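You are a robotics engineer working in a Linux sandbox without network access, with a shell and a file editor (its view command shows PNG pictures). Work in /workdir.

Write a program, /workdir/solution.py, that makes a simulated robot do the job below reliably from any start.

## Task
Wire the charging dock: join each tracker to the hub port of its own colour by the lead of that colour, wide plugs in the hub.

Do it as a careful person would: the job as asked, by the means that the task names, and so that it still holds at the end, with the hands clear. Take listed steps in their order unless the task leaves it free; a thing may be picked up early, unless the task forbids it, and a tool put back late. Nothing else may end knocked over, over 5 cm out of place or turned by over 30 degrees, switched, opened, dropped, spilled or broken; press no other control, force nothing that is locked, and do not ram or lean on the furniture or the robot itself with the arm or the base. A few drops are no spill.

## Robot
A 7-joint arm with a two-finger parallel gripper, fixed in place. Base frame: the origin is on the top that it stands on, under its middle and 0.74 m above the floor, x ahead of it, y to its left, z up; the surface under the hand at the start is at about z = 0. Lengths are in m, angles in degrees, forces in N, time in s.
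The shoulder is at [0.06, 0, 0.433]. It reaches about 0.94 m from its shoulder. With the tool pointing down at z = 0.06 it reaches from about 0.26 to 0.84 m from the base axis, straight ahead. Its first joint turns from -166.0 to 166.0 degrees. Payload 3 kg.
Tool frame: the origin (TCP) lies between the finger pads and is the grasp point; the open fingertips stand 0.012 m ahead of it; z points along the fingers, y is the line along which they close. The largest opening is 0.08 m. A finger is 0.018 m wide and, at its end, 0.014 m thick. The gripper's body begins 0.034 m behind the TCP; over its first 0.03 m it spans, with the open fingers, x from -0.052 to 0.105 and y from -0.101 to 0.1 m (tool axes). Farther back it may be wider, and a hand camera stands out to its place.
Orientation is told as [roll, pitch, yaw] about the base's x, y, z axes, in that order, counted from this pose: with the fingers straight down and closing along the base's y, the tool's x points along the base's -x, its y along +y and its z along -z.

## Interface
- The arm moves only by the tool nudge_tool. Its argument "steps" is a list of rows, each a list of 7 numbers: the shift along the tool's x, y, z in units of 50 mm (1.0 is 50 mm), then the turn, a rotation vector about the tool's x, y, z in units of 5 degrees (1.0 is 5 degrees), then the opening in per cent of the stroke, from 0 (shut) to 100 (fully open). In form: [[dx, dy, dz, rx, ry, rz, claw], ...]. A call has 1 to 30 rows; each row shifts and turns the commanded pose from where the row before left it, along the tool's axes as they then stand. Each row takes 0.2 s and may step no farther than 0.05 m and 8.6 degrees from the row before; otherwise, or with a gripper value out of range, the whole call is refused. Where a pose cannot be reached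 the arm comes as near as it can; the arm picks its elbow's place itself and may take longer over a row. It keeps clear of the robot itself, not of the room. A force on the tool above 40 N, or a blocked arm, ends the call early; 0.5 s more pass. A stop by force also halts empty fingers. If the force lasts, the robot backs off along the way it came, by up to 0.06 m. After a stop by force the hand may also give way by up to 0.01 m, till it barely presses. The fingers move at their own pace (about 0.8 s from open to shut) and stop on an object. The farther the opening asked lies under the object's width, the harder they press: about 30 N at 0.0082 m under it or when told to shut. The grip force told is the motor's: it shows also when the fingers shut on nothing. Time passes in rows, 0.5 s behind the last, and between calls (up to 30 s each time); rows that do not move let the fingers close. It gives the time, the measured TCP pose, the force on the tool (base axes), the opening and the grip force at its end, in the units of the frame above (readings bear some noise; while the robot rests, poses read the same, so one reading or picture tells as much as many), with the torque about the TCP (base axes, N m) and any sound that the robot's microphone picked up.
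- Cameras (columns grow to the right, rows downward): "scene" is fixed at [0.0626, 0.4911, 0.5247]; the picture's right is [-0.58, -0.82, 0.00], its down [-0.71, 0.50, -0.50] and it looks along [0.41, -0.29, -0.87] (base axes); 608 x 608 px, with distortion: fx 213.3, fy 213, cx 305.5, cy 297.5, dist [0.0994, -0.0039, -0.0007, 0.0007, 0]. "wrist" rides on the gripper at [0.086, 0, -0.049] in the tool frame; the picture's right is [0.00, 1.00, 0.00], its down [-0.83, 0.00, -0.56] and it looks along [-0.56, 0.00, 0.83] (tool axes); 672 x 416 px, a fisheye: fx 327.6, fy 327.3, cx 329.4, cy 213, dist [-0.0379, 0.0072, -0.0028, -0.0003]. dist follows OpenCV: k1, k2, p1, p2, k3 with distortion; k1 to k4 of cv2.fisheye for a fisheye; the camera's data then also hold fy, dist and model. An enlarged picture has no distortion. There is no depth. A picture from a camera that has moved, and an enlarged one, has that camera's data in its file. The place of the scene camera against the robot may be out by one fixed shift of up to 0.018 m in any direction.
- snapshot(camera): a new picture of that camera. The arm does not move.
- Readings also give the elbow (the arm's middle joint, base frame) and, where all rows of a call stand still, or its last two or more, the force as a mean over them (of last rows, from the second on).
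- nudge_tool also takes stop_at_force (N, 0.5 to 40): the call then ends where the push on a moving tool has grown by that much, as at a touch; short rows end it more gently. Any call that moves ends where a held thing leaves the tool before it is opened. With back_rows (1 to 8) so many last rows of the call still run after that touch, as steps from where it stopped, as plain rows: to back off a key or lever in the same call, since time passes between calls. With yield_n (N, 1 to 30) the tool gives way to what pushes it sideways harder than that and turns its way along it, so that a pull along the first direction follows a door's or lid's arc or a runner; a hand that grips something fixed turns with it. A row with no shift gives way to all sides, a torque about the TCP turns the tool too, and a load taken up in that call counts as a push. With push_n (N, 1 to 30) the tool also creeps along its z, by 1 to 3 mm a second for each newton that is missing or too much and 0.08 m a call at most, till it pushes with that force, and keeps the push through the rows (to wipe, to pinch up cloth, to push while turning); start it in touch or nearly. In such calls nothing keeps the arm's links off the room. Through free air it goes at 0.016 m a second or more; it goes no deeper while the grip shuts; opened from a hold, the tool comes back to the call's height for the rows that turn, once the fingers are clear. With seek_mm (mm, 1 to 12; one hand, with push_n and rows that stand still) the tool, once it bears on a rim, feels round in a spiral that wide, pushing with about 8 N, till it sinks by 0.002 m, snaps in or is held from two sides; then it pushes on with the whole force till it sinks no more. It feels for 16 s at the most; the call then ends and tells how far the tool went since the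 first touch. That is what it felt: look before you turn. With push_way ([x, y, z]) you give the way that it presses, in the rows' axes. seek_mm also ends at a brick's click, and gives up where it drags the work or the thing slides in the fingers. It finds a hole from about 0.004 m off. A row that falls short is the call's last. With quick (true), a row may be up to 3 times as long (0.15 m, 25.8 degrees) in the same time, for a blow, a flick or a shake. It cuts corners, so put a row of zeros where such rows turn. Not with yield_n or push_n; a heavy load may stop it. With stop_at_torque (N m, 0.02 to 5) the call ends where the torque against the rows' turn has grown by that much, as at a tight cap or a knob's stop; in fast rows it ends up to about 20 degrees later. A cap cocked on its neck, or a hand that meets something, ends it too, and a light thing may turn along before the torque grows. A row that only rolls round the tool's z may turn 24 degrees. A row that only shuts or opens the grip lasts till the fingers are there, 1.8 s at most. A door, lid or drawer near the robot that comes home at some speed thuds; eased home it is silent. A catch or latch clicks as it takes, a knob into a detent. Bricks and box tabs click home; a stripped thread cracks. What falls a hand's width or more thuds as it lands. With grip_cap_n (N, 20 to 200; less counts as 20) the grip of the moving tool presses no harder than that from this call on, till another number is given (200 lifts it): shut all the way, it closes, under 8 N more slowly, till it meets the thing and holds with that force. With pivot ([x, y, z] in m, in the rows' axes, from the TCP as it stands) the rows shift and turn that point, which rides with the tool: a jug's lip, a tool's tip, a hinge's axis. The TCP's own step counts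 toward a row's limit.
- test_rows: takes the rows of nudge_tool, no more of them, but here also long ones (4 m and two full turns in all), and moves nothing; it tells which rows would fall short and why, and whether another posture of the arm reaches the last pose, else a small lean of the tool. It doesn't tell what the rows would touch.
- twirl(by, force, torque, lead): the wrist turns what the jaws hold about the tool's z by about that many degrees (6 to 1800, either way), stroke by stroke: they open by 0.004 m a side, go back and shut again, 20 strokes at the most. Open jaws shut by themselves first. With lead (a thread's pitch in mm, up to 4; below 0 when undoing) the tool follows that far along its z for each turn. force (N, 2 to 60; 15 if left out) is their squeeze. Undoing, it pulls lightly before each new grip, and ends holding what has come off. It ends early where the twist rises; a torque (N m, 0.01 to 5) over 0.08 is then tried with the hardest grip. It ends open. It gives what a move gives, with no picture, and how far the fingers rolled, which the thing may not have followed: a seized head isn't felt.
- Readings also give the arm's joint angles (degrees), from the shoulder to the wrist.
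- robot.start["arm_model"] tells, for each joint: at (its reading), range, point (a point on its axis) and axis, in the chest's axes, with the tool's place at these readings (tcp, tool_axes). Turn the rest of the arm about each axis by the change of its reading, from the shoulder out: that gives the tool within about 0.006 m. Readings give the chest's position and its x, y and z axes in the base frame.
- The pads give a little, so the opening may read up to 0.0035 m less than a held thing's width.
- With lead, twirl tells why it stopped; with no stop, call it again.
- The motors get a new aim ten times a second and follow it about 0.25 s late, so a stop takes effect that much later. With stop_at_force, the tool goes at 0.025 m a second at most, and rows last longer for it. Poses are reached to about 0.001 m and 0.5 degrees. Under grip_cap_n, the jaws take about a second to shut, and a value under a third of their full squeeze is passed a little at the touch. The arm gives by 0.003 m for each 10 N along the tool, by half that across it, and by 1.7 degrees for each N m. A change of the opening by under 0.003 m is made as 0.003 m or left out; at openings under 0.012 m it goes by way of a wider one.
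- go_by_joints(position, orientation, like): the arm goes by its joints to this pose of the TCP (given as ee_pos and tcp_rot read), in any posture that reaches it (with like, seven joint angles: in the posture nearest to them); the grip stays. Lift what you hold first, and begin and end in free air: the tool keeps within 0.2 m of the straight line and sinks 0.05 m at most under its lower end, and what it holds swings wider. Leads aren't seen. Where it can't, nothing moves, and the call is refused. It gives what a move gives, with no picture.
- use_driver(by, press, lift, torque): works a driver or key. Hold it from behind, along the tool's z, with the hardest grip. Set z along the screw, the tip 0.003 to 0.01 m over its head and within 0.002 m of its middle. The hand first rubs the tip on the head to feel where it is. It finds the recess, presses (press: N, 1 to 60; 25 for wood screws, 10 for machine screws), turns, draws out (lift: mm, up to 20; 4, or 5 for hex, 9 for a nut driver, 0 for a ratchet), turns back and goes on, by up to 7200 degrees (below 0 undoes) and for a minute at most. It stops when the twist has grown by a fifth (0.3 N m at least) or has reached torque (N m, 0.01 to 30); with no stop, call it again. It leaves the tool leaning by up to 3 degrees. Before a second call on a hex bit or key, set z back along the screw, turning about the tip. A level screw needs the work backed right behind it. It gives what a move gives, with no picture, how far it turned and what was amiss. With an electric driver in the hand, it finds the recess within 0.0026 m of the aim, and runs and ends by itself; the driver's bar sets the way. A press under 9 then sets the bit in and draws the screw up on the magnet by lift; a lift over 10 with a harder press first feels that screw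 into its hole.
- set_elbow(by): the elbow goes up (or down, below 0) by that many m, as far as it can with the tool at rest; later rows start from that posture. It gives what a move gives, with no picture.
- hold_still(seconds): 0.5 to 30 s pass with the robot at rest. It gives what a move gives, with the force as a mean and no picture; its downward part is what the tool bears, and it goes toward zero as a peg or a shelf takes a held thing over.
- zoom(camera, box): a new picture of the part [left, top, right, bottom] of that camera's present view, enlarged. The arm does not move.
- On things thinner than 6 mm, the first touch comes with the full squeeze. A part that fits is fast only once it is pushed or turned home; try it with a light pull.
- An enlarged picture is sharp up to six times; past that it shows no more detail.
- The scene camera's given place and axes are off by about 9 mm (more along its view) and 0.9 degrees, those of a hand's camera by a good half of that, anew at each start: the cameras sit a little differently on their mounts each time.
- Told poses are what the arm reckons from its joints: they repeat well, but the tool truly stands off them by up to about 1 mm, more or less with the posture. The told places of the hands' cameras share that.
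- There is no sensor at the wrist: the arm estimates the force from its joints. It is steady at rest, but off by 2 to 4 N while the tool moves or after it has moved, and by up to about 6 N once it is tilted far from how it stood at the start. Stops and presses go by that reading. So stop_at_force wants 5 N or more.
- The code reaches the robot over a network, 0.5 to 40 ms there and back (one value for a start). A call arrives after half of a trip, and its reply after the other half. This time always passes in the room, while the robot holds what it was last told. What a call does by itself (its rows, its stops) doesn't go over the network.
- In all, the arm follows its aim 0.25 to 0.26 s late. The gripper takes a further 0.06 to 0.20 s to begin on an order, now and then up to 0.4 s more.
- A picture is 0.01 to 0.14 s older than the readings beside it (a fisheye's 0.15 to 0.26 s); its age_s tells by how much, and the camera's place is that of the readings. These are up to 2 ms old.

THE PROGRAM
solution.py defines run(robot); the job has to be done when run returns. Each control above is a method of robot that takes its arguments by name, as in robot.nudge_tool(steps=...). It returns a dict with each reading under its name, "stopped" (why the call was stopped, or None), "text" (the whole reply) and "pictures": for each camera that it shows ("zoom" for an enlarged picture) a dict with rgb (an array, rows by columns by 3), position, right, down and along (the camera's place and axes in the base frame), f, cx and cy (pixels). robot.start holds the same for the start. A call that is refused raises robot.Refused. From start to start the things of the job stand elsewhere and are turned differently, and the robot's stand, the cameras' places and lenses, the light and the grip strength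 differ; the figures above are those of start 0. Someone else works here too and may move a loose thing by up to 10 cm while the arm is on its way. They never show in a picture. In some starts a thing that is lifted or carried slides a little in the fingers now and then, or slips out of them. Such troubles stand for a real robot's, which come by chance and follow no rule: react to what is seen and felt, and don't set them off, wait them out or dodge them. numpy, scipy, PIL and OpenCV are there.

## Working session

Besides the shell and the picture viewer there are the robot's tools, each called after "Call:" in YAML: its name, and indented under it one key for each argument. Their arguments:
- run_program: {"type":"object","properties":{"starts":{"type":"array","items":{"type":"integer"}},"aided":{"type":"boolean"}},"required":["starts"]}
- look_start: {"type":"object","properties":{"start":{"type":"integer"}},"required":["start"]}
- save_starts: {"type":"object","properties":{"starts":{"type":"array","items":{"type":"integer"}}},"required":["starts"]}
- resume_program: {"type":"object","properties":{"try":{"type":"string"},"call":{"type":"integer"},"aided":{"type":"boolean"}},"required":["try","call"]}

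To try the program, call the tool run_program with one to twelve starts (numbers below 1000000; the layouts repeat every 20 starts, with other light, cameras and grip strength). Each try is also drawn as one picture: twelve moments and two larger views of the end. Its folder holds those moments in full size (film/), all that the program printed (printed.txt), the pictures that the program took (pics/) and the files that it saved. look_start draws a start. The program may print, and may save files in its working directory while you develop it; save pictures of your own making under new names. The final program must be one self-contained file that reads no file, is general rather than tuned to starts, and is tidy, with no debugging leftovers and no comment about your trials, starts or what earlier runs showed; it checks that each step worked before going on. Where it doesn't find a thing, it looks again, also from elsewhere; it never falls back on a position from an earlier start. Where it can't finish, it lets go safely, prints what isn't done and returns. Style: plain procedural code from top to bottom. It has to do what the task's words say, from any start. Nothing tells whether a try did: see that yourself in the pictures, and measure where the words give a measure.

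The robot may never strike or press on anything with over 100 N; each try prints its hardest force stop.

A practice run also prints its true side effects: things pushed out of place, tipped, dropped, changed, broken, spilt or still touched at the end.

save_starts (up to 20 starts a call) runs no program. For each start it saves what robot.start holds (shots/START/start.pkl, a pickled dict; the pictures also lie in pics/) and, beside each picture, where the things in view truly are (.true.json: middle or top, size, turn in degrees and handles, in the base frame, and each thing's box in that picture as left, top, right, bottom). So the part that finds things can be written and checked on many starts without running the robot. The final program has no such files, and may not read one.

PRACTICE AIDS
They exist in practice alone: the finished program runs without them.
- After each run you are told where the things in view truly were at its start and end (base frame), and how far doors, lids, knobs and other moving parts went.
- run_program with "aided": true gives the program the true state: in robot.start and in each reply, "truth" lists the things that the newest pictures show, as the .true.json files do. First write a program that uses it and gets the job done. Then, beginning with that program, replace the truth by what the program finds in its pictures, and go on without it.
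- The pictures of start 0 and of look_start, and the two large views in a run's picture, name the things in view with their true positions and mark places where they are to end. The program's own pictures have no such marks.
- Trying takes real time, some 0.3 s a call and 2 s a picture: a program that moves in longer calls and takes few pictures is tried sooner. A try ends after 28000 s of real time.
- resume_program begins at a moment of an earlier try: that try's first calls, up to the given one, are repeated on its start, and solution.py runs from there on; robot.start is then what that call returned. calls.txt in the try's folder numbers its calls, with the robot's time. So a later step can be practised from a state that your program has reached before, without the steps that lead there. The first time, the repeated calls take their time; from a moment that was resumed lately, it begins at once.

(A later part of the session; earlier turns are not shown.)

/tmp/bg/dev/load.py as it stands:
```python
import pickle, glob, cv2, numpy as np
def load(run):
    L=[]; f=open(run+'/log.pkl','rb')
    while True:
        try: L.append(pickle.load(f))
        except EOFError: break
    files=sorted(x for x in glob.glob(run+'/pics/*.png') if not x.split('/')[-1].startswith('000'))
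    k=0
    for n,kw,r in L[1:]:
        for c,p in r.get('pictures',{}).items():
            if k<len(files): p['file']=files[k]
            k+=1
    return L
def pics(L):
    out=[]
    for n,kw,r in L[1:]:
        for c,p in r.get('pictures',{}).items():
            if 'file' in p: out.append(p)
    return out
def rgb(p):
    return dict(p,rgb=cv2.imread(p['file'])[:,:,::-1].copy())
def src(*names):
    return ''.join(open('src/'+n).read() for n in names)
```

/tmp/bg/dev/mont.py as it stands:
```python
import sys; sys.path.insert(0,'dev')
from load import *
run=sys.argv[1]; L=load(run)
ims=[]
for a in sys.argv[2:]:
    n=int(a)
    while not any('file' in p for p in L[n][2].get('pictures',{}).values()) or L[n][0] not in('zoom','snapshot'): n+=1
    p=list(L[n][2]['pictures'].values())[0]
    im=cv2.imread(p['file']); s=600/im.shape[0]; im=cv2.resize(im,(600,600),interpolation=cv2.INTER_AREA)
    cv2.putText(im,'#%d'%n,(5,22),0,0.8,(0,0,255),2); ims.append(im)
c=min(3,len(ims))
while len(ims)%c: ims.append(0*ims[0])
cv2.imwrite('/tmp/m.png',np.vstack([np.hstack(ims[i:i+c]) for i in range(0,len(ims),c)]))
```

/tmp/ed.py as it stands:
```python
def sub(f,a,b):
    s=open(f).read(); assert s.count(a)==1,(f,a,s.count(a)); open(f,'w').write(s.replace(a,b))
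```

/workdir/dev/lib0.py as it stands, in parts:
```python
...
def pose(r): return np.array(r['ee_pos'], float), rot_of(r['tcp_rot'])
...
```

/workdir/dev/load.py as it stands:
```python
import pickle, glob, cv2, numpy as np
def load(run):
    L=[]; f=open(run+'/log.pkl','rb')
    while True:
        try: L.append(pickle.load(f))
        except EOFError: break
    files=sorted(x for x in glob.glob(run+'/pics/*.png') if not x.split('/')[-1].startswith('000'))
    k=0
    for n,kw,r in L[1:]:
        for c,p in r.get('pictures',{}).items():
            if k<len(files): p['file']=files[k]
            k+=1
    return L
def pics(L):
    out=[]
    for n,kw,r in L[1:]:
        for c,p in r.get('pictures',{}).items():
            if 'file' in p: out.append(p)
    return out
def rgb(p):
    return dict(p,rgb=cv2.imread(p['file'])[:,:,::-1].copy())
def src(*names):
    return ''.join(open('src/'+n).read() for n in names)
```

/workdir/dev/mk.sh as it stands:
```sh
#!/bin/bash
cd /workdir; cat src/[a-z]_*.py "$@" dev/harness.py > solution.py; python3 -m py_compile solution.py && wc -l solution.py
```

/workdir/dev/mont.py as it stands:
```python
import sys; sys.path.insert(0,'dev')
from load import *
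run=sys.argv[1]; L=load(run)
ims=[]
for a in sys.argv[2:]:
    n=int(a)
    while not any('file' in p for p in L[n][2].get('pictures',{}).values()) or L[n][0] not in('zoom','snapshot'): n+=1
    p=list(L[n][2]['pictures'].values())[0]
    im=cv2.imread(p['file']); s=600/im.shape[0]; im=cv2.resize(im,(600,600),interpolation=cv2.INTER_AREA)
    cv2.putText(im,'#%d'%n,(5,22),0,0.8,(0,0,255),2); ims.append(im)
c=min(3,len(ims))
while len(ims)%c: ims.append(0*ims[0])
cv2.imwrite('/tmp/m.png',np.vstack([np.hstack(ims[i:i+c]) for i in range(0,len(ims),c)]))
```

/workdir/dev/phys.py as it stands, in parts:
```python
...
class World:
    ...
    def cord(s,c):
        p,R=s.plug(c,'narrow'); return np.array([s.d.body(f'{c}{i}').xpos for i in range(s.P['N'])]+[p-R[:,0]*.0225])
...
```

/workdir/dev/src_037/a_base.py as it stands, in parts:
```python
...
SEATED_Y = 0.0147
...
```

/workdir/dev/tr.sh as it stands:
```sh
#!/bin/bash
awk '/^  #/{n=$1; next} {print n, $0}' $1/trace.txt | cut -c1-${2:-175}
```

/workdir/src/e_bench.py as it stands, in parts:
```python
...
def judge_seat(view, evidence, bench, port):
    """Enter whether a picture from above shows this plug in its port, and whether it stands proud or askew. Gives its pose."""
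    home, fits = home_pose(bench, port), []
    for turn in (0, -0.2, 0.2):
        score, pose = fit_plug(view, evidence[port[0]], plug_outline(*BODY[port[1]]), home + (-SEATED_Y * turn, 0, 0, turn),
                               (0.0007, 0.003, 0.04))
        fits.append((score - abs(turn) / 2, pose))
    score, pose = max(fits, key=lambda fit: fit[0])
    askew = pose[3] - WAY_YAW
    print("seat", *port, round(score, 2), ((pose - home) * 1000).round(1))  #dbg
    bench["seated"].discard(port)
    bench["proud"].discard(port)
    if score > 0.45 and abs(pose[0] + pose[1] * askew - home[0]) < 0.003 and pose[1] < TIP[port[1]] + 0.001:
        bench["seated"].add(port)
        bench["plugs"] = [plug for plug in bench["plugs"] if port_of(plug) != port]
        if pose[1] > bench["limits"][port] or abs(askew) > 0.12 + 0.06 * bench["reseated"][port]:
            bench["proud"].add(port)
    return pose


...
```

```bash
cd /workdir; dev/tr.sh runs/040_start244 | cut -c1-170 | head -22; sed -n 12,22p runs/040_start244/trace.txt | cut -c1-170;  python3 dev/mont.py runs/040_start244 $(dev/tr.sh runs/040_start244 | grep -E '===== white wide|in hand wide' | cut -d' ' -f1 | tr -d '#' | head -6)
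cat > /tmp/seatstat.py <<'EOF'
import sys,re,subprocess,glob,collections,numpy as np
D=collections.defaultdict(list)
for r in sorted(glob.glob('runs/03[458]_*')):
    L=subprocess.run(['dev/tr.sh',r],capture_output=True,text=True).stdout.split('\n')
    last=None; first={}; 
    for l in L:
        m=re.match(r'#\d+ press (\w+) (\w+) ([\d.]+)',l)
        if m: last='body' if float(m[3])>0.009 else 'collar'
        if 'seek snap' in l: last='seek'
        m=re.match(r'#\d+ seat (\w+) (\w+) ([\d.]+) \[(.*)\]',l)
        if m:
            v=[float(x) for x in m[4].split()]
            if last: first[m[1],m[2]]=[last,v[1],v[1],v[3]]; last=None
            elif (m[1],m[2]) in first: first[m[1],m[2]][2:]=v[1],v[3]
    for (c,k),(how,a,b,t) in first.items(): D[k,how].append((a,b,abs(t)))
for k in sorted(D):
    a=np.array(D[k]); print(k,len(a),'first',np.percentile(a[:,0],[5,25,50,75,95,100]).round(1),'final',np.percentile(a[:,1],[5,50,95,100]).round(1),'askew',np.percentile(a[:,2],[50,95]).round())
EOF
python3 /tmp/seatstat.py
```

```text
 {('green', 'wide'): -0.058, ('red', 'wide'): -0.029, ('yellow', 'wide'): 0, ('white', 'wide'): 0.029, ('blue', 'wide'): 0.058, ('green', 'narrow'): -0.262, ('white', 'na
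#6 survey [('rw', 0.44, 105, 17, 7), ('rn', 0.46, -32, 18, -9), ('yw', 0.47, 1, 18, -10), ('yn', 0.55, 188, 18, 5), ('gw', 0.5, -65, 19, 1), ('gn', 0.47, -264, 18, -1), (
#8 ===== white wide 0.87 [-123.8  170.9] -1 False 0.33
#9 grip collar at -23 tilt 7 turn 0 roll 0 open 12 run-in -2 out [0. 0.] price 0.50 refused 0
#14 higher 0.0047
#18 in hand wide 0.62 [ -0.1  -2.    0.  -22.5   0.   17.9] 0.71 [  -0.5   -1.9    2.6    2.1 -195.7  -20.6]
#18 in hand narrow 0.46 [  1.8  -1.7   0.  -21.1   0.  -37.5] 0.48 [  1.3  -2.8   3.8  -3.2 -88.2  -4.7]
#20 press True True 0.0043 [-1.1, 21.7, -0.5]
#25 seat white wide 0.98 [ 0.4  0.1  0.  -7.5]
#27 ===== white narrow 0.92 [-184.9   53.6] -48 False -0.33
#28 grip body at 0 tilt 14 turn 0 roll 8 open 18 run-in 0 out [0. 0.] price 0.24 refused 0
#33 in hand narrow 0.45 [ -0.6   0.4   0.  -39.5   0.   -0. ] 0.54 [ -0.6  -1.8   2.7 -40.   65.9  -0.2]
#35 press False True 0.0112 [-1.5, 18.3, -1.1]
#36 short 3.9
#38 in hand narrow 0.57 [ 0.2 -0.6  0.  15.   0.  -0.1] 0.58 [  0.2   0.   -0.9  11.2 -14.   -0.3]
#40 seek snap -2.5 [-0.0013, -0.0071, 0.0027]
#44 seat white narrow 0.95 [-0.6 -1.1  0.  35.6]
#46 seat green narrow 0.78 [-0.  -1.4  0.  -5.9]
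#46 seat white narrow 0.84 [ 0.6 -0.9  0.  32.5]
#48 seat blue narrow 0.73 [  1.7   0.2   0.  -45.1]
#48 seat blue wide 0.92 [-1.2  0.1  0.  44.7]
#48 seat green wide 0.92 [  0.3  -0.7   0.  -21.2]
  #9 test_rows every row is in reach
grip collar at -23 tilt 7 turn 0 roll 0 open 12 run-in -2 out [0. 0.] price 0.50 refused 0
  #10 686.0 [0.2521, 0.4691, 0.0577] [0.1, 7.2, 89.1] F [1.4, -1.6, 0.6] w 0.0121 0.2 [84, 41, -13, 125, 18, 23, -32]  
  #11 688.4 [0.2519, 0.4695, 0.0136] [0.1, 7.2, 89.1] F [1.4, 0.4, 1.4] w 0.0121 0.1 [83, 48, -11, 121, 20, 20, -34]  
  #12 689.1 [0.2515, 0.4668, 0.0136] [0.1, 7.2, 89.1] F [2.0, 0.8, -0.3] w 0.0121 0.1 [83, 48, -11, 122, 20, 19, -34]  
  #13 690.0 [0.2518, 0.4669, 0.0136] [0.1, 7.2, 88.8] F [2.3, -0.2, -0.7] w 0.0 28.7 [83, 48, -11, 122, 21, 19, -34]  
  #14 692.2 [0.2521, 0.4668, 0.0274] [0.1, 7.2, 88.8] F [2.1, -1.4, -1.3] w 0.0047 39.3 [83, 46, -12, 123, 20, 20, -34]  
higher 0.0047
  #15 693.7 [0.2518, 0.467, 0.0136] [0.1, 7.2, 88.8] F [1.9, 1.2, 2.2] w 0.004 38.6 [83, 48, -11, 122, 20, 19, -34]  
  #16 test_rows every row is in reach
  #17 699.3 [0.4035, 0.3507, 0.0904] [0.1, 6.9, 90.0] F [1.0, -1.4, -1.4] w 0.004 38.8 [67, 35, -17, 131, 15, 21, -52]  
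('narrow', 'body') 85 first [-1.9 -1.3 -0.5  0.1  1.2  2. ] final [-1.6 -0.5  1.   2.5] askew [44. 84.]
('narrow', 'collar') 61 first [-1.9 -1.3 -0.8 -0.2  1.1  1.5] final [-1.9 -0.9  1.1  2.6] askew [11. 69.]
('narrow', 'seek') 34 first [-1.8 -1.5 -1.1 -0.5  0.4  1.1] final [-1.8 -0.6  0.5  0.9] askew [20. 54.]
('wide', 'body') 40 first [-1.3 -0.8 -0.   0.2  0.6  0.7] final [-0.6  0.   0.7  1.5] askew [23. 54.]
('wide', 'collar') 112 first [-1.7 -1.4 -1.  -0.6  0.   2. ] final [-1.4 -0.6  0.7  1.7] askew [13. 58.]
('wide', 'seek') 26 first [-2.  -1.4 -1.2 -0.6 -0.   0.2] final [-1.2 -0.2  1.4  1.7] askew [19. 65.]
```

View /tmp/m.png

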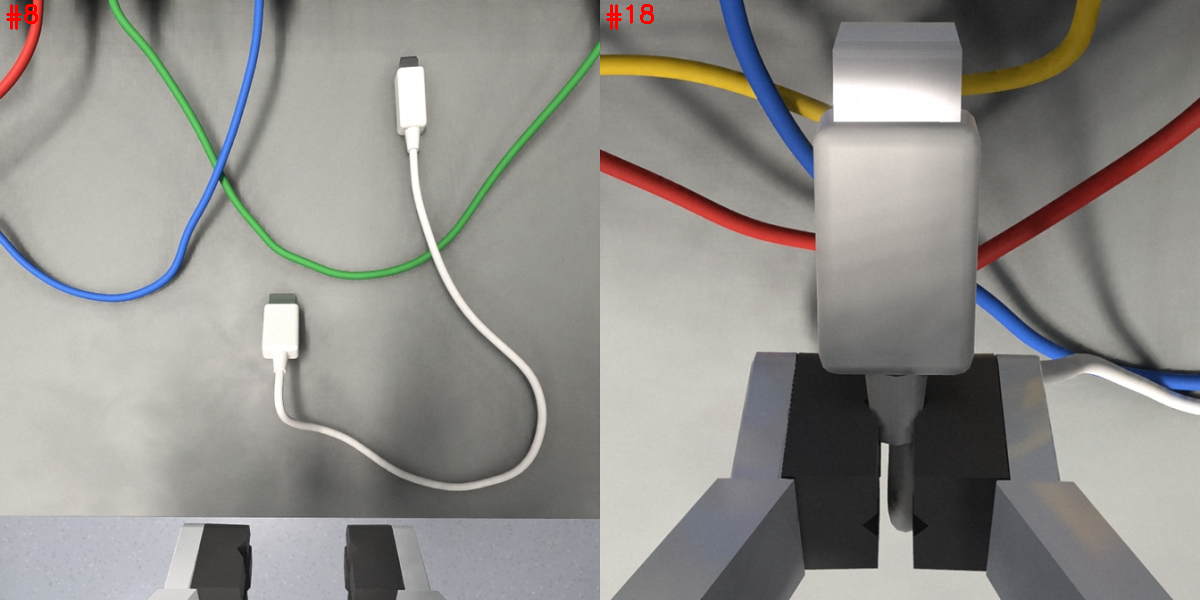

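```bash
cd /workdir; cat > /tmp/e4.py <<'EOF'
import sys; sys.path.insert(0,'/tmp')
from ed import sub
sub('src/e_bench.py','''        if pose[1] > bench["limits"][port] or abs(askew) > 0.12 + 0.06 * bench["reseated"][port]:
''','''        pressed = bench["reseated"][port]
        if pose[1] > min(bench["limits"][port], SEATED_Y + 0.0012 + 0.0009 * pressed) or abs(askew) > 0.12 + 0.06 * pressed:
''')
sub('src/e_bench.py','''    """Enter whether a picture from above shows this plug in its port, and whether it stands proud or askew. Gives its pose."""''',
'''    """Enter whether a picture from above shows this plug in its port, and whether it stands proud or askew. Gives its pose.

    The more often it was pressed again, the more of that is put down to the picture and to the pull of its cord."""''')
EOF
python3 /tmp/e4.py; dev/mk.sh; rm -rf dev/src_041; cp -r src dev/src_041
```

```text
1846 solution.py
```

Call:
run_program:
  starts: [264,284,257,277,256,276,273,260,274,261,268,265]

```text
start 264: the program ran to its end; ended at 1012 s after 623 calls; force stops 4, the hardest at 41 N; side effects: none; picture: runs/041_start264/film.png
truly, at the start (base frame, m): red lead middle [0.579, 0.437, 0.002]; wide red plug middle [0.579, 0.333, 0.005], turned 163.0 degrees; narrow red plug middle [0.522, 0.352, 0.005], turned 163.0 degrees; yellow lead middle [0.419, 0.416, 0.004]; wide yellow plug middle [0.467, 0.322, 0.005], turned -168.0 degrees; narrow yellow plug middle [0.408, 0.316, 0.005], turned -172.0 degrees; green lead middle [0.355, 0.471, 0.004]; wide green plug middle [0.347, 0.373, 0.005], turned 155.0 degrees; narrow green plug middle [0.292, 0.385, 0.005], turned 160.0 degrees; blue lead middle [0.236, 0.417, 0.002]; wide blue plug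 middle [0.274, 0.32, 0.005], turned -176.0 degrees; narrow blue plug middle [0.214, 0.317, 0.005], turned -176.0 degrees; white lead middle [0.136, 0.4, 0.002]; wide white plug middle [0.132, 0.296, 0.005], turned 161.0 degrees; narrow white plug middle [0.076, 0.317, 0.005], turned 161.0 degrees
truly, at the end (base frame, m): red lead middle [0.421, 0.363, 0.017]; wide red plug middle [0.347, 0.285, 0.034], turned 178.0 degrees; narrow red plug middle [0.493, 0.286, 0.034], turned -178.0 degrees; yellow lead middle [0.417, 0.463, 0.021]; wide yellow plug middle [0.515, 0.435, 0.008], turned -45.0 degrees; narrow yellow plug middle [0.336, 0.394, 0.008], turned -88.0 degrees; green lead middle [0.419, 0.481, 0.02]; wide green plug middle [0.409, 0.433, 0.008], turned -79.0 degrees; narrow green plug middle [0.311, 0.44, 0.005], turned 108.0 degrees; blue lead middle [0.344, 0.374, 0.016]; wide blue plug middle [0.433, 0.285, 0.034], turned -178.0 degrees; narrow blue plug middle [0.258, 0.286, 0.034], turned 178.0 degrees; white lead middle [0.404, 0.413, 0.016]; wide white plug middle [0.404, 0.285, 0.034], turned 180.0 degrees; narrow white plug middle [0.445, 0.397, 0.011], turned -150.0 degrees; cooler middle [-0.059, 0.442, 0.053], turned 180.0 degrees
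Not done: these plugs are not in their ports: wide green, wide yellow, narrow yellow, narrow green, narrow white
real s 1944 cpu 142.0

start 284: the program ran to its end; ended at 489 s after 322 calls; force stops 0; side effects: none; picture: runs/041_start284/film.png
truly, at the start (base frame, m): red lead middle [0.58, 0.437, 0.002]; wide red plug middle [0.579, 0.333, 0.005], turned 163.0 degrees; narrow red plug middle [0.522, 0.352, 0.005], turned 163.0 degrees; yellow lead middle [0.419, 0.416, 0.004]; wide yellow plug middle [0.467, 0.322, 0.005], turned -168.0 degrees; narrow yellow plug middle [0.408, 0.315, 0.005], turned -172.0 degrees; green lead middle [0.355, 0.471, 0.004]; wide green plug middle [0.347, 0.373, 0.005], turned 155.0 degrees; narrow green plug middle [0.292, 0.385, 0.005], turned 160.0 degrees; blue lead middle [0.236, 0.417, 0.002]; wide blue plug middle [0.274, 0.32, 0.005], turned -176.0 degrees; narrow blue plug middle [0.214, 0.317, 0.005], turned -176.0 degrees; white lead middle [0.137, 0.4, 0.002]; wide white plug middle [0.132, 0.296, 0.005], turned 161.0 degrees; narrow white plug middle [0.076, 0.317, 0.005], turned 161.0 degrees
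truly, at the end (base frame, m): red lead middle [0.418, 0.364, 0.019]; wide red plug middle [0.346, 0.284, 0.034], turned 180.0 degrees; narrow red plug middle [0.491, 0.286, 0.033], turned -174.0 degrees; yellow lead middle [0.461, 0.346, 0.02]; wide yellow plug middle [0.375, 0.285, 0.034], turned 180.0 degrees; narrow yellow plug middle [0.564, 0.286, 0.034], turned -178.0 degrees; green lead middle [0.223, 0.367, 0.016]; wide green plug middle [0.317, 0.284, 0.034], turned 180.0 degrees; narrow green plug middle [0.113, 0.286, 0.034], turned 180.0 degrees; blue lead middle [0.342, 0.374, 0.016]; wide blue plug middle [0.433, 0.285, 0.033], turned -179.0 degrees; narrow blue plug middle [0.258, 0.286, 0.034], turned 175.0 degrees; white lead middle [0.296, 0.367, 0.021]; wide white plug middle [0.404, 0.284, 0.034], turned -180.0 degrees; narrow white plug middle [0.185, 0.286, 0.034], turned 180.0 degrees; cooler middle [-0.058, 0.443, 0.053], turned 180.0 degrees
All five leads are plugged in.
real s 806 cpu 73.7

start 257: the program ran to its end; ended at 408 s after 275 calls; force stops 0; side effects: none; picture: runs/041_start257/film.png
truly, at the start (base frame, m): red lead middle [0.522, 0.473, 0.003]; wide red plug middle [0.595, 0.4, 0.005], turned -151.0 degrees; narrow red plug middle [0.542, 0.371, 0.005], turned -153.0 degrees; yellow lead middle [0.486, 0.473, 0.003]; wide yellow plug middle [0.489, 0.362, 0.005], turned 172.0 degrees; narrow yellow plug middle [0.436, 0.391, 0.005], turned 170.0 degrees; green lead middle [0.328, 0.407, 0.002]; wide green plug middle [0.375, 0.314, 0.005], turned -170.0 degrees; narrow green plug middle [0.316, 0.305, 0.005], turned -170.0 degrees; blue lead middle [0.238, 0.43, 0.002]; wide blue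 plug middle [0.268, 0.33, 0.005], turned 180.0 degrees; narrow blue plug middle [0.208, 0.332, 0.005], turned 180.0 degrees; white lead middle [0.141, 0.42, 0.002]; wide white plug middle [0.136, 0.316, 0.005], turned 161.0 degrees; narrow white plug middle [0.08, 0.337, 0.005], turned 161.0 degrees
truly, at the end (base frame, m): red lead middle [0.43, 0.366, 0.024]; wide red plug middle [0.346, 0.285, 0.034], turned 179.0 degrees; narrow red plug middle [0.493, 0.286, 0.034], turned 180.0 degrees; yellow lead middle [0.466, 0.345, 0.019]; wide yellow plug middle [0.376, 0.285, 0.034], turned 178.0 degrees; narrow yellow plug middle [0.565, 0.286, 0.034], turned -180.0 degrees; green lead middle [0.218, 0.37, 0.019]; wide green plug middle [0.317, 0.284, 0.034], turned -180.0 degrees; narrow green plug middle [0.114, 0.286, 0.034], turned 179.0 degrees; blue lead middle [0.34, 0.374, 0.017]; wide blue plug middle [0.433, 0.286, 0.033], turned -179.0 degrees; narrow blue plug middle [0.257, 0.287, 0.034], turned 179.0 degrees; white lead middle [0.295, 0.366, 0.022]; wide white plug middle [0.404, 0.285, 0.034], turned -179.0 degrees; narrow white plug middle [0.185, 0.286, 0.034], turned 180.0 degrees; cooler middle [-0.058, 0.443, 0.053], turned 180.0 degrees
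All five leads are plugged in.
real s 711 cpu 68.0

start 277: the program ran to its end; ended at 363 s after 237 calls; force stops 0; side effects: none; picture: runs/041_start277/film.png
truly, at the start (base frame, m): red lead middle [0.522, 0.473, 0.003]; wide red plug middle [0.595, 0.4, 0.005], turned -151.0 degrees; narrow red plug middle [0.542, 0.371, 0.005], turned -153.0 degrees; yellow lead middle [0.486, 0.473, 0.003]; wide yellow plug middle [0.489, 0.362, 0.005], turned 172.0 degrees; narrow yellow plug middle [0.436, 0.391, 0.005], turned 170.0 degrees; green lead middle [0.328, 0.407, 0.002]; wide green plug middle [0.375, 0.314, 0.005], turned -170.0 degrees; narrow green plug middle [0.316, 0.305, 0.005], turned -170.0 degrees; blue lead middle [0.238, 0.43, 0.002]; wide blue plug middle [0.268, 0.33, 0.005], turned 180.0 degrees; narrow blue plug middle [0.208, 0.332, 0.005], turned 180.0 degrees; white lead middle [0.141, 0.42, 0.002]; wide white plug middle [0.136, 0.316, 0.005], turned 161.0 degrees; narrow white plug middle [0.08, 0.337, 0.005], turned 161.0 degrees; cooler middle [-0.058, 0.443, 0.053], turned 180.0 degrees
truly, at the end (base frame, m): red lead middle [0.422, 0.363, 0.019]; wide red plug middle [0.346, 0.285, 0.034], turned 179.0 degrees; narrow red plug middle [0.493, 0.286, 0.034], turned -178.0 degrees; yellow lead middle [0.465, 0.357, 0.021]; wide yellow plug middle [0.375, 0.285, 0.034], turned 179.0 degrees; narrow yellow plug middle [0.563, 0.287, 0.033], turned -175.0 degrees; green lead middle [0.218, 0.37, 0.018]; wide green plug middle [0.317, 0.284, 0.034], turned -180.0 degrees; narrow green plug middle [0.114, 0.286, 0.034], turned 178.0 degrees; blue lead middle [0.342, 0.374, 0.017]; wide blue plug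 middle [0.433, 0.285, 0.033], turned -179.0 degrees; narrow blue plug middle [0.258, 0.287, 0.033], turned 178.0 degrees; white lead middle [0.295, 0.366, 0.02]; wide white plug middle [0.404, 0.284, 0.034], turned -180.0 degrees; narrow white plug middle [0.185, 0.286, 0.033], turned 180.0 degrees; cooler middle [-0.058, 0.443, 0.053], turned 180.0 degrees
All five leads are plugged in.
real s 623 cpu 58.9

start 256: the program ran to its end; ended at 449 s after 295 calls; force stops 0; side effects: none; picture: runs/041_start256/film.png
truly, at the start (base frame, m): red lead middle [0.571, 0.475, 0.002]; wide red plug middle [0.604, 0.376, 0.005], turned -179.0 degrees; narrow red plug middle [0.544, 0.376, 0.005], turned -179.0 degrees; yellow lead middle [0.498, 0.401, 0.002]; wide yellow plug middle [0.51, 0.298, 0.005], turned 170.0 degrees; narrow yellow plug middle [0.451, 0.309, 0.005], turned 170.0 degrees; green lead middle [0.354, 0.394, 0.002]; wide green plug middle [0.381, 0.294, 0.005], turned 179.0 degrees; narrow green plug middle [0.321, 0.296, 0.005], turned 179.0 degrees; blue lead middle [0.276, 0.395, 0.002]; wide blue plug middle [0.285, 0.292, 0.005], turned 168.0 degrees; narrow blue plug middle [0.227, 0.305, 0.005], turned 168.0 degrees; white lead middle [0.046, 0.445, 0.002]; wide white plug middle [0.11, 0.363, 0.005], turned -159.0 degrees; narrow white plug middle [0.054, 0.342, 0.005], turned -159.0 degrees; cooler middle [-0.058, 0.443, 0.053], turned 180.0 degrees
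truly, at the end (base frame, m): red lead middle [0.421, 0.363, 0.02]; wide red plug middle [0.346, 0.285, 0.034], turned 179.0 degrees; narrow red plug middle [0.493, 0.286, 0.034], turned -178.0 degrees; yellow lead middle [0.469, 0.353, 0.019]; wide yellow plug middle [0.375, 0.284, 0.034], turned 180.0 degrees; narrow yellow plug middle [0.564, 0.286, 0.034], turned -177.0 degrees; green lead middle [0.216, 0.37, 0.017]; wide green plug middle [0.317, 0.285, 0.034], turned -178.0 degrees; narrow green plug middle [0.114, 0.286, 0.034], turned 178.0 degrees; blue lead middle [0.343, 0.374, 0.016]; wide blue plug middle [0.433, 0.284, 0.034], turned 180.0 degrees; narrow blue plug middle [0.258, 0.286, 0.033], turned 178.0 degrees; white lead middle [0.296, 0.367, 0.022]; wide white plug middle [0.404, 0.284, 0.034], turned -180.0 degrees; narrow white plug middle [0.185, 0.286, 0.034], turned 180.0 degrees
All five leads are plugged in.
real s 775 cpu 71.6

start 276: the program ran to its end; ended at 426 s after 270 calls; force stops 1, the hardest at 40 N; side effects: none; picture: runs/041_start276/film.png
truly, at the start (base frame, m): red lead middle [0.571, 0.475, 0.002]; wide red plug middle [0.604, 0.376, 0.005], turned -179.0 degrees; narrow red plug middle [0.544, 0.376, 0.005], turned -179.0 degrees; yellow lead middle [0.498, 0.401, 0.002]; wide yellow plug middle [0.51, 0.298, 0.005], turned 170.0 degrees; narrow yellow plug middle [0.451, 0.31, 0.005], turned 170.0 degrees; green lead middle [0.354, 0.394, 0.002]; wide green plug middle [0.381, 0.294, 0.005], turned 179.0 degrees; narrow green plug middle [0.321, 0.296, 0.005], turned 179.0 degrees; blue lead middle [0.276, 0.395, 0.002]; wide blue plug middle [0.285, 0.292, 0.005], turned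 168.0 degrees; narrow blue plug middle [0.227, 0.305, 0.005], turned 168.0 degrees; white lead middle [0.046, 0.445, 0.002]; wide white plug middle [0.11, 0.363, 0.005], turned -159.0 degrees; narrow white plug middle [0.054, 0.342, 0.005], turned -159.0 degrees; cooler middle [-0.059, 0.443, 0.053], turned 180.0 degrees
truly, at the end (base frame, m): red lead middle [0.421, 0.364, 0.019]; wide red plug middle [0.346, 0.285, 0.033], turned 179.0 degrees; narrow red plug middle [0.492, 0.286, 0.034], turned -178.0 degrees; yellow lead middle [0.47, 0.351, 0.018]; wide yellow plug middle [0.375, 0.285, 0.033], turned 180.0 degrees; narrow yellow plug middle [0.564, 0.286, 0.034], turned -178.0 degrees; green lead middle [0.217, 0.37, 0.017]; wide green plug middle [0.317, 0.285, 0.034], turned -179.0 degrees; narrow green plug middle [0.114, 0.286, 0.034], turned 178.0 degrees; blue lead middle [0.346, 0.374, 0.015]; wide blue plug middle [0.433, 0.285, 0.034], turned -180.0 degrees; narrow blue plug middle [0.257, 0.286, 0.033], turned 179.0 degrees; white lead middle [0.295, 0.366, 0.02]; wide white plug middle [0.404, 0.285, 0.034], turned -179.0 degrees; narrow white plug middle [0.185, 0.286, 0.034], turned -179.0 degrees; cooler middle [-0.059, 0.443, 0.053], turned 180.0 degrees
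All five leads are plugged in.
real s 726 cpu 69.0

start 273: the program ran to its end; ended at 396 s after 264 calls; force stops 0; side effects: none; picture: runs/041_start273/film.png
truly, at the start (base frame, m): red lead middle [0.45, 0.507, 0.002]; wide red plug middle [0.509, 0.421, 0.005], turned -164.0 degrees; narrow red plug middle [0.451, 0.403, 0.005], turned -164.0 degrees; yellow lead middle [0.416, 0.515, 0.003]; wide yellow plug middle [0.399, 0.409, 0.005], turned 156.0 degrees; narrow yellow plug middle [0.348, 0.441, 0.005], turned 156.0 degrees; green lead middle [0.399, 0.416, 0.004]; wide green plug middle [0.446, 0.328, 0.005], turned -164.0 degrees; narrow green plug middle [0.388, 0.313, 0.005], turned -164.0 degrees; blue lead middle [0.232, 0.458, 0.002]; wide blue plug middle [0.275, 0.363, 0.005], turned -171.0 degrees; narrow blue plug middle [0.217, 0.357, 0.005], turned -175.0 degrees; white lead middle [0.181, 0.479, 0.004]; wide white plug middle [0.164, 0.376, 0.005], turned 154.0 degrees; narrow white plug middle [0.111, 0.404, 0.005], turned 154.0 degrees; cooler middle [-0.059, 0.443, 0.053], turned -180.0 degrees
truly, at the end (base frame, m): red lead middle [0.418, 0.363, 0.017]; wide red plug middle [0.346, 0.285, 0.034], turned 179.0 degrees; narrow red plug middle [0.492, 0.286, 0.034], turned -176.0 degrees; yellow lead middle [0.463, 0.369, 0.026]; wide yellow plug middle [0.375, 0.285, 0.034], turned 0.0 degrees; narrow yellow plug middle [0.564, 0.286, 0.033], turned -178.0 degrees; green lead middle [0.222, 0.368, 0.015]; wide green plug middle [0.316, 0.285, 0.034], turned -179.0 degrees; narrow green plug middle [0.113, 0.286, 0.034], turned 180.0 degrees; blue lead middle [0.336, 0.373, 0.018]; wide blue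 plug middle [0.433, 0.286, 0.033], turned -179.0 degrees; narrow blue plug middle [0.257, 0.286, 0.034], turned 179.0 degrees; white lead middle [0.297, 0.366, 0.021]; wide white plug middle [0.404, 0.285, 0.034], turned -179.0 degrees; narrow white plug middle [0.184, 0.287, 0.032], turned -176.0 degrees
All five leads are plugged in.
real s 682 cpu 63.5

start 260: the program ran to its end; ended at 425 s after 278 calls; force stops 1, the hardest at 40 N; side effects: none; picture: runs/041_start260/film.png
truly, at the start (base frame, m): red lead middle [0.527, 0.468, 0.002]; wide red plug middle [0.518, 0.364, 0.005], turned 158.0 degrees; narrow red plug middle [0.463, 0.388, 0.005], turned 158.0 degrees; yellow lead middle [0.43, 0.399, 0.002]; wide yellow plug middle [0.417, 0.294, 0.005], turned 153.0 degrees; narrow yellow plug middle [0.364, 0.322, 0.005], turned 153.0 degrees; green lead middle [0.208, 0.436, 0.002]; wide green plug middle [0.264, 0.346, 0.005], turned -163.0 degrees; narrow green plug middle [0.205, 0.336, 0.005], turned -166.0 degrees; blue lead middle [0.127, 0.479, 0.002]; wide blue plug middle [0.142, 0.379, 0.005], turned 173.0 degrees; narrow blue plug middle [0.095, 0.383, 0.005], turned 172.0 degrees; white lead middle [0.001, 0.424, 0.002]; wide white plug middle [0.04, 0.328, 0.005], turned -175.0 degrees; narrow white plug middle [-0.02, 0.324, 0.005], turned -175.0 degrees; cooler middle [-0.158, 0.443, 0.053], turned 180.0 degrees
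truly, at the end (base frame, m): red lead middle [0.32, 0.363, 0.02]; wide red plug middle [0.246, 0.284, 0.034], turned 180.0 degrees; narrow red plug middle [0.393, 0.286, 0.034], turned -180.0 degrees; yellow lead middle [0.37, 0.352, 0.019]; wide yellow plug middle [0.275, 0.285, 0.034], turned 179.0 degrees; narrow yellow plug middle [0.465, 0.286, 0.034], turned -179.0 degrees; green lead middle [0.135, 0.36, 0.017]; wide green plug middle [0.217, 0.285, 0.034], turned 179.0 degrees; narrow green plug middle [0.014, 0.286, 0.034], turned 179.0 degrees; blue lead middle [0.225, 0.356, 0.026]; wide blue plug middle [0.333, 0.285, 0.034], turned -179.0 degrees; narrow blue plug middle [0.157, 0.286, 0.034], turned 0.0 degrees; white lead middle [0.197, 0.365, 0.019]; wide white plug middle [0.304, 0.284, 0.034], turned -180.0 degrees; narrow white plug middle [0.086, 0.286, 0.034], turned 179.0 degrees; cooler middle [-0.158, 0.443, 0.053], turned 180.0 degrees
All five leads are plugged in.
real s 747 cpu 60.5

start 274: the program ran to its end; ended at 348 s after 228 calls; force stops 0; side effects: none; picture: runs/041_start274/film.png
truly, at the start (base frame, m): red lead middle [0.543, 0.496, 0.003]; wide red plug middle [0.57, 0.395, 0.005], turned 178.0 degrees; narrow red plug middle [0.51, 0.399, 0.005], turned 178.0 degrees; yellow lead middle [0.508, 0.408, 0.002]; wide yellow plug middle [0.529, 0.306, 0.005], turned 175.0 degrees; narrow yellow plug middle [0.469, 0.313, 0.005], turned 175.0 degrees; green lead middle [0.336, 0.452, 0.002]; wide green plug middle [0.366, 0.352, 0.005], turned 180.0 degrees; narrow green plug middle [0.306, 0.353, 0.005], turned 180.0 degrees; blue lead middle [0.26, 0.431, 0.002]; wide blue plug middle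 [0.27, 0.327, 0.005], turned 169.0 degrees; narrow blue plug middle [0.212, 0.34, 0.005], turned 169.0 degrees; white lead middle [0.046, 0.461, 0.002]; wide white plug middle [0.128, 0.398, 0.005], turned -144.0 degrees; narrow white plug middle [0.079, 0.364, 0.005], turned -144.0 degrees; cooler middle [-0.058, 0.443, 0.053], turned 180.0 degrees
truly, at the end (base frame, m): red lead middle [0.42, 0.364, 0.019]; wide red plug middle [0.346, 0.285, 0.034], turned 180.0 degrees; narrow red plug middle [0.492, 0.286, 0.033], turned -178.0 degrees; yellow lead middle [0.469, 0.352, 0.019]; wide yellow plug middle [0.375, 0.285, 0.034], turned 179.0 degrees; narrow yellow plug middle [0.565, 0.286, 0.034], turned -179.0 degrees; green lead middle [0.218, 0.371, 0.019]; wide green plug middle [0.316, 0.286, 0.033], turned -177.0 degrees; narrow green plug middle [0.114, 0.286, 0.034], turned 177.0 degrees; blue lead middle [0.339, 0.373, 0.017]; wide blue plug middle [0.433, 0.285, 0.033], turned -179.0 degrees; narrow blue plug middle [0.258, 0.286, 0.034], turned 179.0 degrees; white lead middle [0.294, 0.367, 0.021]; wide white plug middle [0.403, 0.285, 0.034], turned -178.0 degrees; narrow white plug middle [0.185, 0.286, 0.034], turned -180.0 degrees; cooler middle [-0.058, 0.443, 0.053], turned 180.0 degrees
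All five leads are plugged in.
real s 594 cpu 60.1

start 261: the program ran to its end; ended at 327 s after 201 calls; force stops 0; side effects: none; picture: runs/041_start261/film.png
truly, at the start (base frame, m): red lead middle [0.59, 0.426, 0.002]; wide red plug middle [0.608, 0.323, 0.005], turned 173.0 degrees; narrow red plug middle [0.548, 0.332, 0.005], turned 173.0 degrees; yellow lead middle [0.445, 0.454, 0.002]; wide yellow plug middle [0.486, 0.358, 0.005], turned -174.0 degrees; narrow yellow plug middle [0.427, 0.353, 0.005], turned -174.0 degrees; green lead middle [0.304, 0.458, 0.003]; wide green plug middle [0.361, 0.371, 0.005], turned -164.0 degrees; narrow green plug middle [0.303, 0.356, 0.005], turned -165.0 degrees; blue lead middle [0.281, 0.451, 0.004]; wide blue plug middle [0.255, 0.334, 0.005], turned 159.0 degrees; narrow blue plug middle [0.207, 0.402, 0.005], turned 155.0 degrees; white lead middle [0.133, 0.425, 0.002]; wide white plug middle [0.157, 0.324, 0.005], turned 177.0 degrees; narrow white plug middle [0.098, 0.329, 0.005], turned 177.0 degrees; cooler middle [-0.058, 0.443, 0.053], turned 180.0 degrees
truly, at the end (base frame, m): red lead middle [0.421, 0.363, 0.02]; wide red plug middle [0.346, 0.285, 0.034], turned 180.0 degrees; narrow red plug middle [0.493, 0.286, 0.034], turned -179.0 degrees; yellow lead middle [0.47, 0.354, 0.019]; wide yellow plug middle [0.376, 0.285, 0.034], turned 178.0 degrees; narrow yellow plug middle [0.564, 0.286, 0.034], turned -178.0 degrees; green lead middle [0.216, 0.37, 0.016]; wide green plug middle [0.316, 0.285, 0.033], turned -178.0 degrees; narrow green plug middle [0.114, 0.286, 0.034], turned 179.0 degrees; blue lead middle [0.346, 0.374, 0.015]; wide blue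 plug middle [0.433, 0.284, 0.034], turned -180.0 degrees; narrow blue plug middle [0.257, 0.286, 0.033], turned 179.0 degrees; white lead middle [0.296, 0.367, 0.021]; wide white plug middle [0.404, 0.284, 0.034], turned -180.0 degrees; narrow white plug middle [0.186, 0.286, 0.034], turned 179.0 degrees; cooler middle [-0.058, 0.443, 0.053], turned 180.0 degrees
All five leads are plugged in.
real s 582 cpu 55.1

start 268: the program ran to its end; ended at 369 s after 240 calls; force stops 0; side effects: none; picture: runs/041_start268/film.png
truly, at the start (base frame, m): red lead middle [0.373, 0.466, 0.002]; wide red plug middle [0.419, 0.372, 0.005], turned -170.0 degrees; narrow red plug middle [0.36, 0.364, 0.005], turned -170.0 degrees; yellow lead middle [0.275, 0.438, 0.002]; wide yellow plug middle [0.297, 0.337, 0.005], turned 175.0 degrees; narrow yellow plug middle [0.238, 0.343, 0.005], turned 175.0 degrees; green lead middle [0.333, 0.357, 0.007]; wide green plug middle [0.372, 0.262, 0.005], turned -177.0 degrees; narrow green plug middle [0.312, 0.26, 0.005], turned -177.0 degrees; blue lead middle [0.155, 0.432, 0.002]; wide blue plug middle [0.155, 0.328, 0.005], turned 163.0 degrees; narrow blue plug middle [0.098, 0.347, 0.005], turned 163.0 degrees; white lead middle [-0.017, 0.366, 0.002]; wide white plug middle [0.047, 0.284, 0.005], turned -159.0 degrees; narrow white plug middle [-0.01, 0.264, 0.005], turned -159.0 degrees; cooler middle [-0.158, 0.393, 0.053], turned 180.0 degrees
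truly, at the end (base frame, m): red lead middle [0.319, 0.313, 0.02]; wide red plug middle [0.246, 0.235, 0.034], turned 180.0 degrees; narrow red plug middle [0.393, 0.236, 0.034], turned -180.0 degrees; yellow lead middle [0.368, 0.311, 0.025]; wide yellow plug middle [0.276, 0.235, 0.033], turned 178.0 degrees; narrow yellow plug middle [0.464, 0.236, 0.034], turned -177.0 degrees; green lead middle [0.138, 0.311, 0.023]; wide green plug middle [0.218, 0.235, 0.034], turned 178.0 degrees; narrow green plug middle [0.014, 0.236, 0.034], turned 176.0 degrees; blue lead middle [0.222, 0.309, 0.023]; wide blue plug middle [0.332, 0.235, 0.033], turned -177.0 degrees; narrow blue plug middle [0.155, 0.237, 0.034], turned -175.0 degrees; white lead middle [0.198, 0.315, 0.017]; wide white plug middle [0.304, 0.235, 0.034], turned -180.0 degrees; narrow white plug middle [0.085, 0.236, 0.033], turned 180.0 degrees; cooler middle [-0.158, 0.393, 0.053], turned 180.0 degrees
All five leads are plugged in.
real s 677 cpu 65.9

start 265: the program ran to its end; ended at 382 s after 236 calls; force stops 0; side effects: none; picture: runs/041_start265/film.png
truly, at the start (base frame, m): red lead middle [0.553, 0.426, 0.003]; wide red plug middle [0.588, 0.329, 0.005], turned -176.0 degrees; narrow red plug middle [0.528, 0.326, 0.005], turned -179.0 degrees; yellow lead middle [0.494, 0.473, 0.002]; wide yellow plug middle [0.458, 0.375, 0.005], turned 149.0 degrees; narrow yellow plug middle [0.412, 0.412, 0.005], turned 142.0 degrees; green lead middle [0.326, 0.443, 0.002]; wide green plug middle [0.357, 0.343, 0.005], turned -180.0 degrees; narrow green plug middle [0.297, 0.344, 0.005], turned -180.0 degrees; blue lead middle [0.196, 0.424, 0.002]; wide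 blue plug middle [0.239, 0.329, 0.005], turned -173.0 degrees; narrow blue plug middle [0.179, 0.323, 0.005], turned -173.0 degrees; white lead middle [0.056, 0.439, 0.002]; wide white plug middle [0.129, 0.365, 0.005], turned -152.0 degrees; narrow white plug middle [0.076, 0.338, 0.005], turned -152.0 degrees
truly, at the end (base frame, m): red lead middle [0.43, 0.368, 0.024]; wide red plug middle [0.346, 0.284, 0.034], turned 180.0 degrees; narrow red plug middle [0.493, 0.286, 0.034], turned 180.0 degrees; yellow lead middle [0.468, 0.354, 0.022]; wide yellow plug middle [0.375, 0.284, 0.034], turned 180.0 degrees; narrow yellow plug middle [0.564, 0.286, 0.034], turned -177.0 degrees; green lead middle [0.218, 0.37, 0.017]; wide green plug middle [0.317, 0.285, 0.034], turned -179.0 degrees; narrow green plug middle [0.114, 0.286, 0.033], turned 177.0 degrees; blue lead middle [0.333, 0.371, 0.021]; wide blue plug middle [0.433, 0.285, 0.034], turned -179.0 degrees; narrow blue plug middle [0.257, 0.286, 0.034], turned 179.0 degrees; white lead middle [0.301, 0.364, 0.018]; wide white plug middle [0.404, 0.285, 0.034], turned -180.0 degrees; narrow white plug middle [0.185, 0.286, 0.034], turned 180.0 degrees; cooler middle [-0.058, 0.443, 0.053], turned 180.0 degrees
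All five leads are plugged in.
real s 682 cpu 64.6
```

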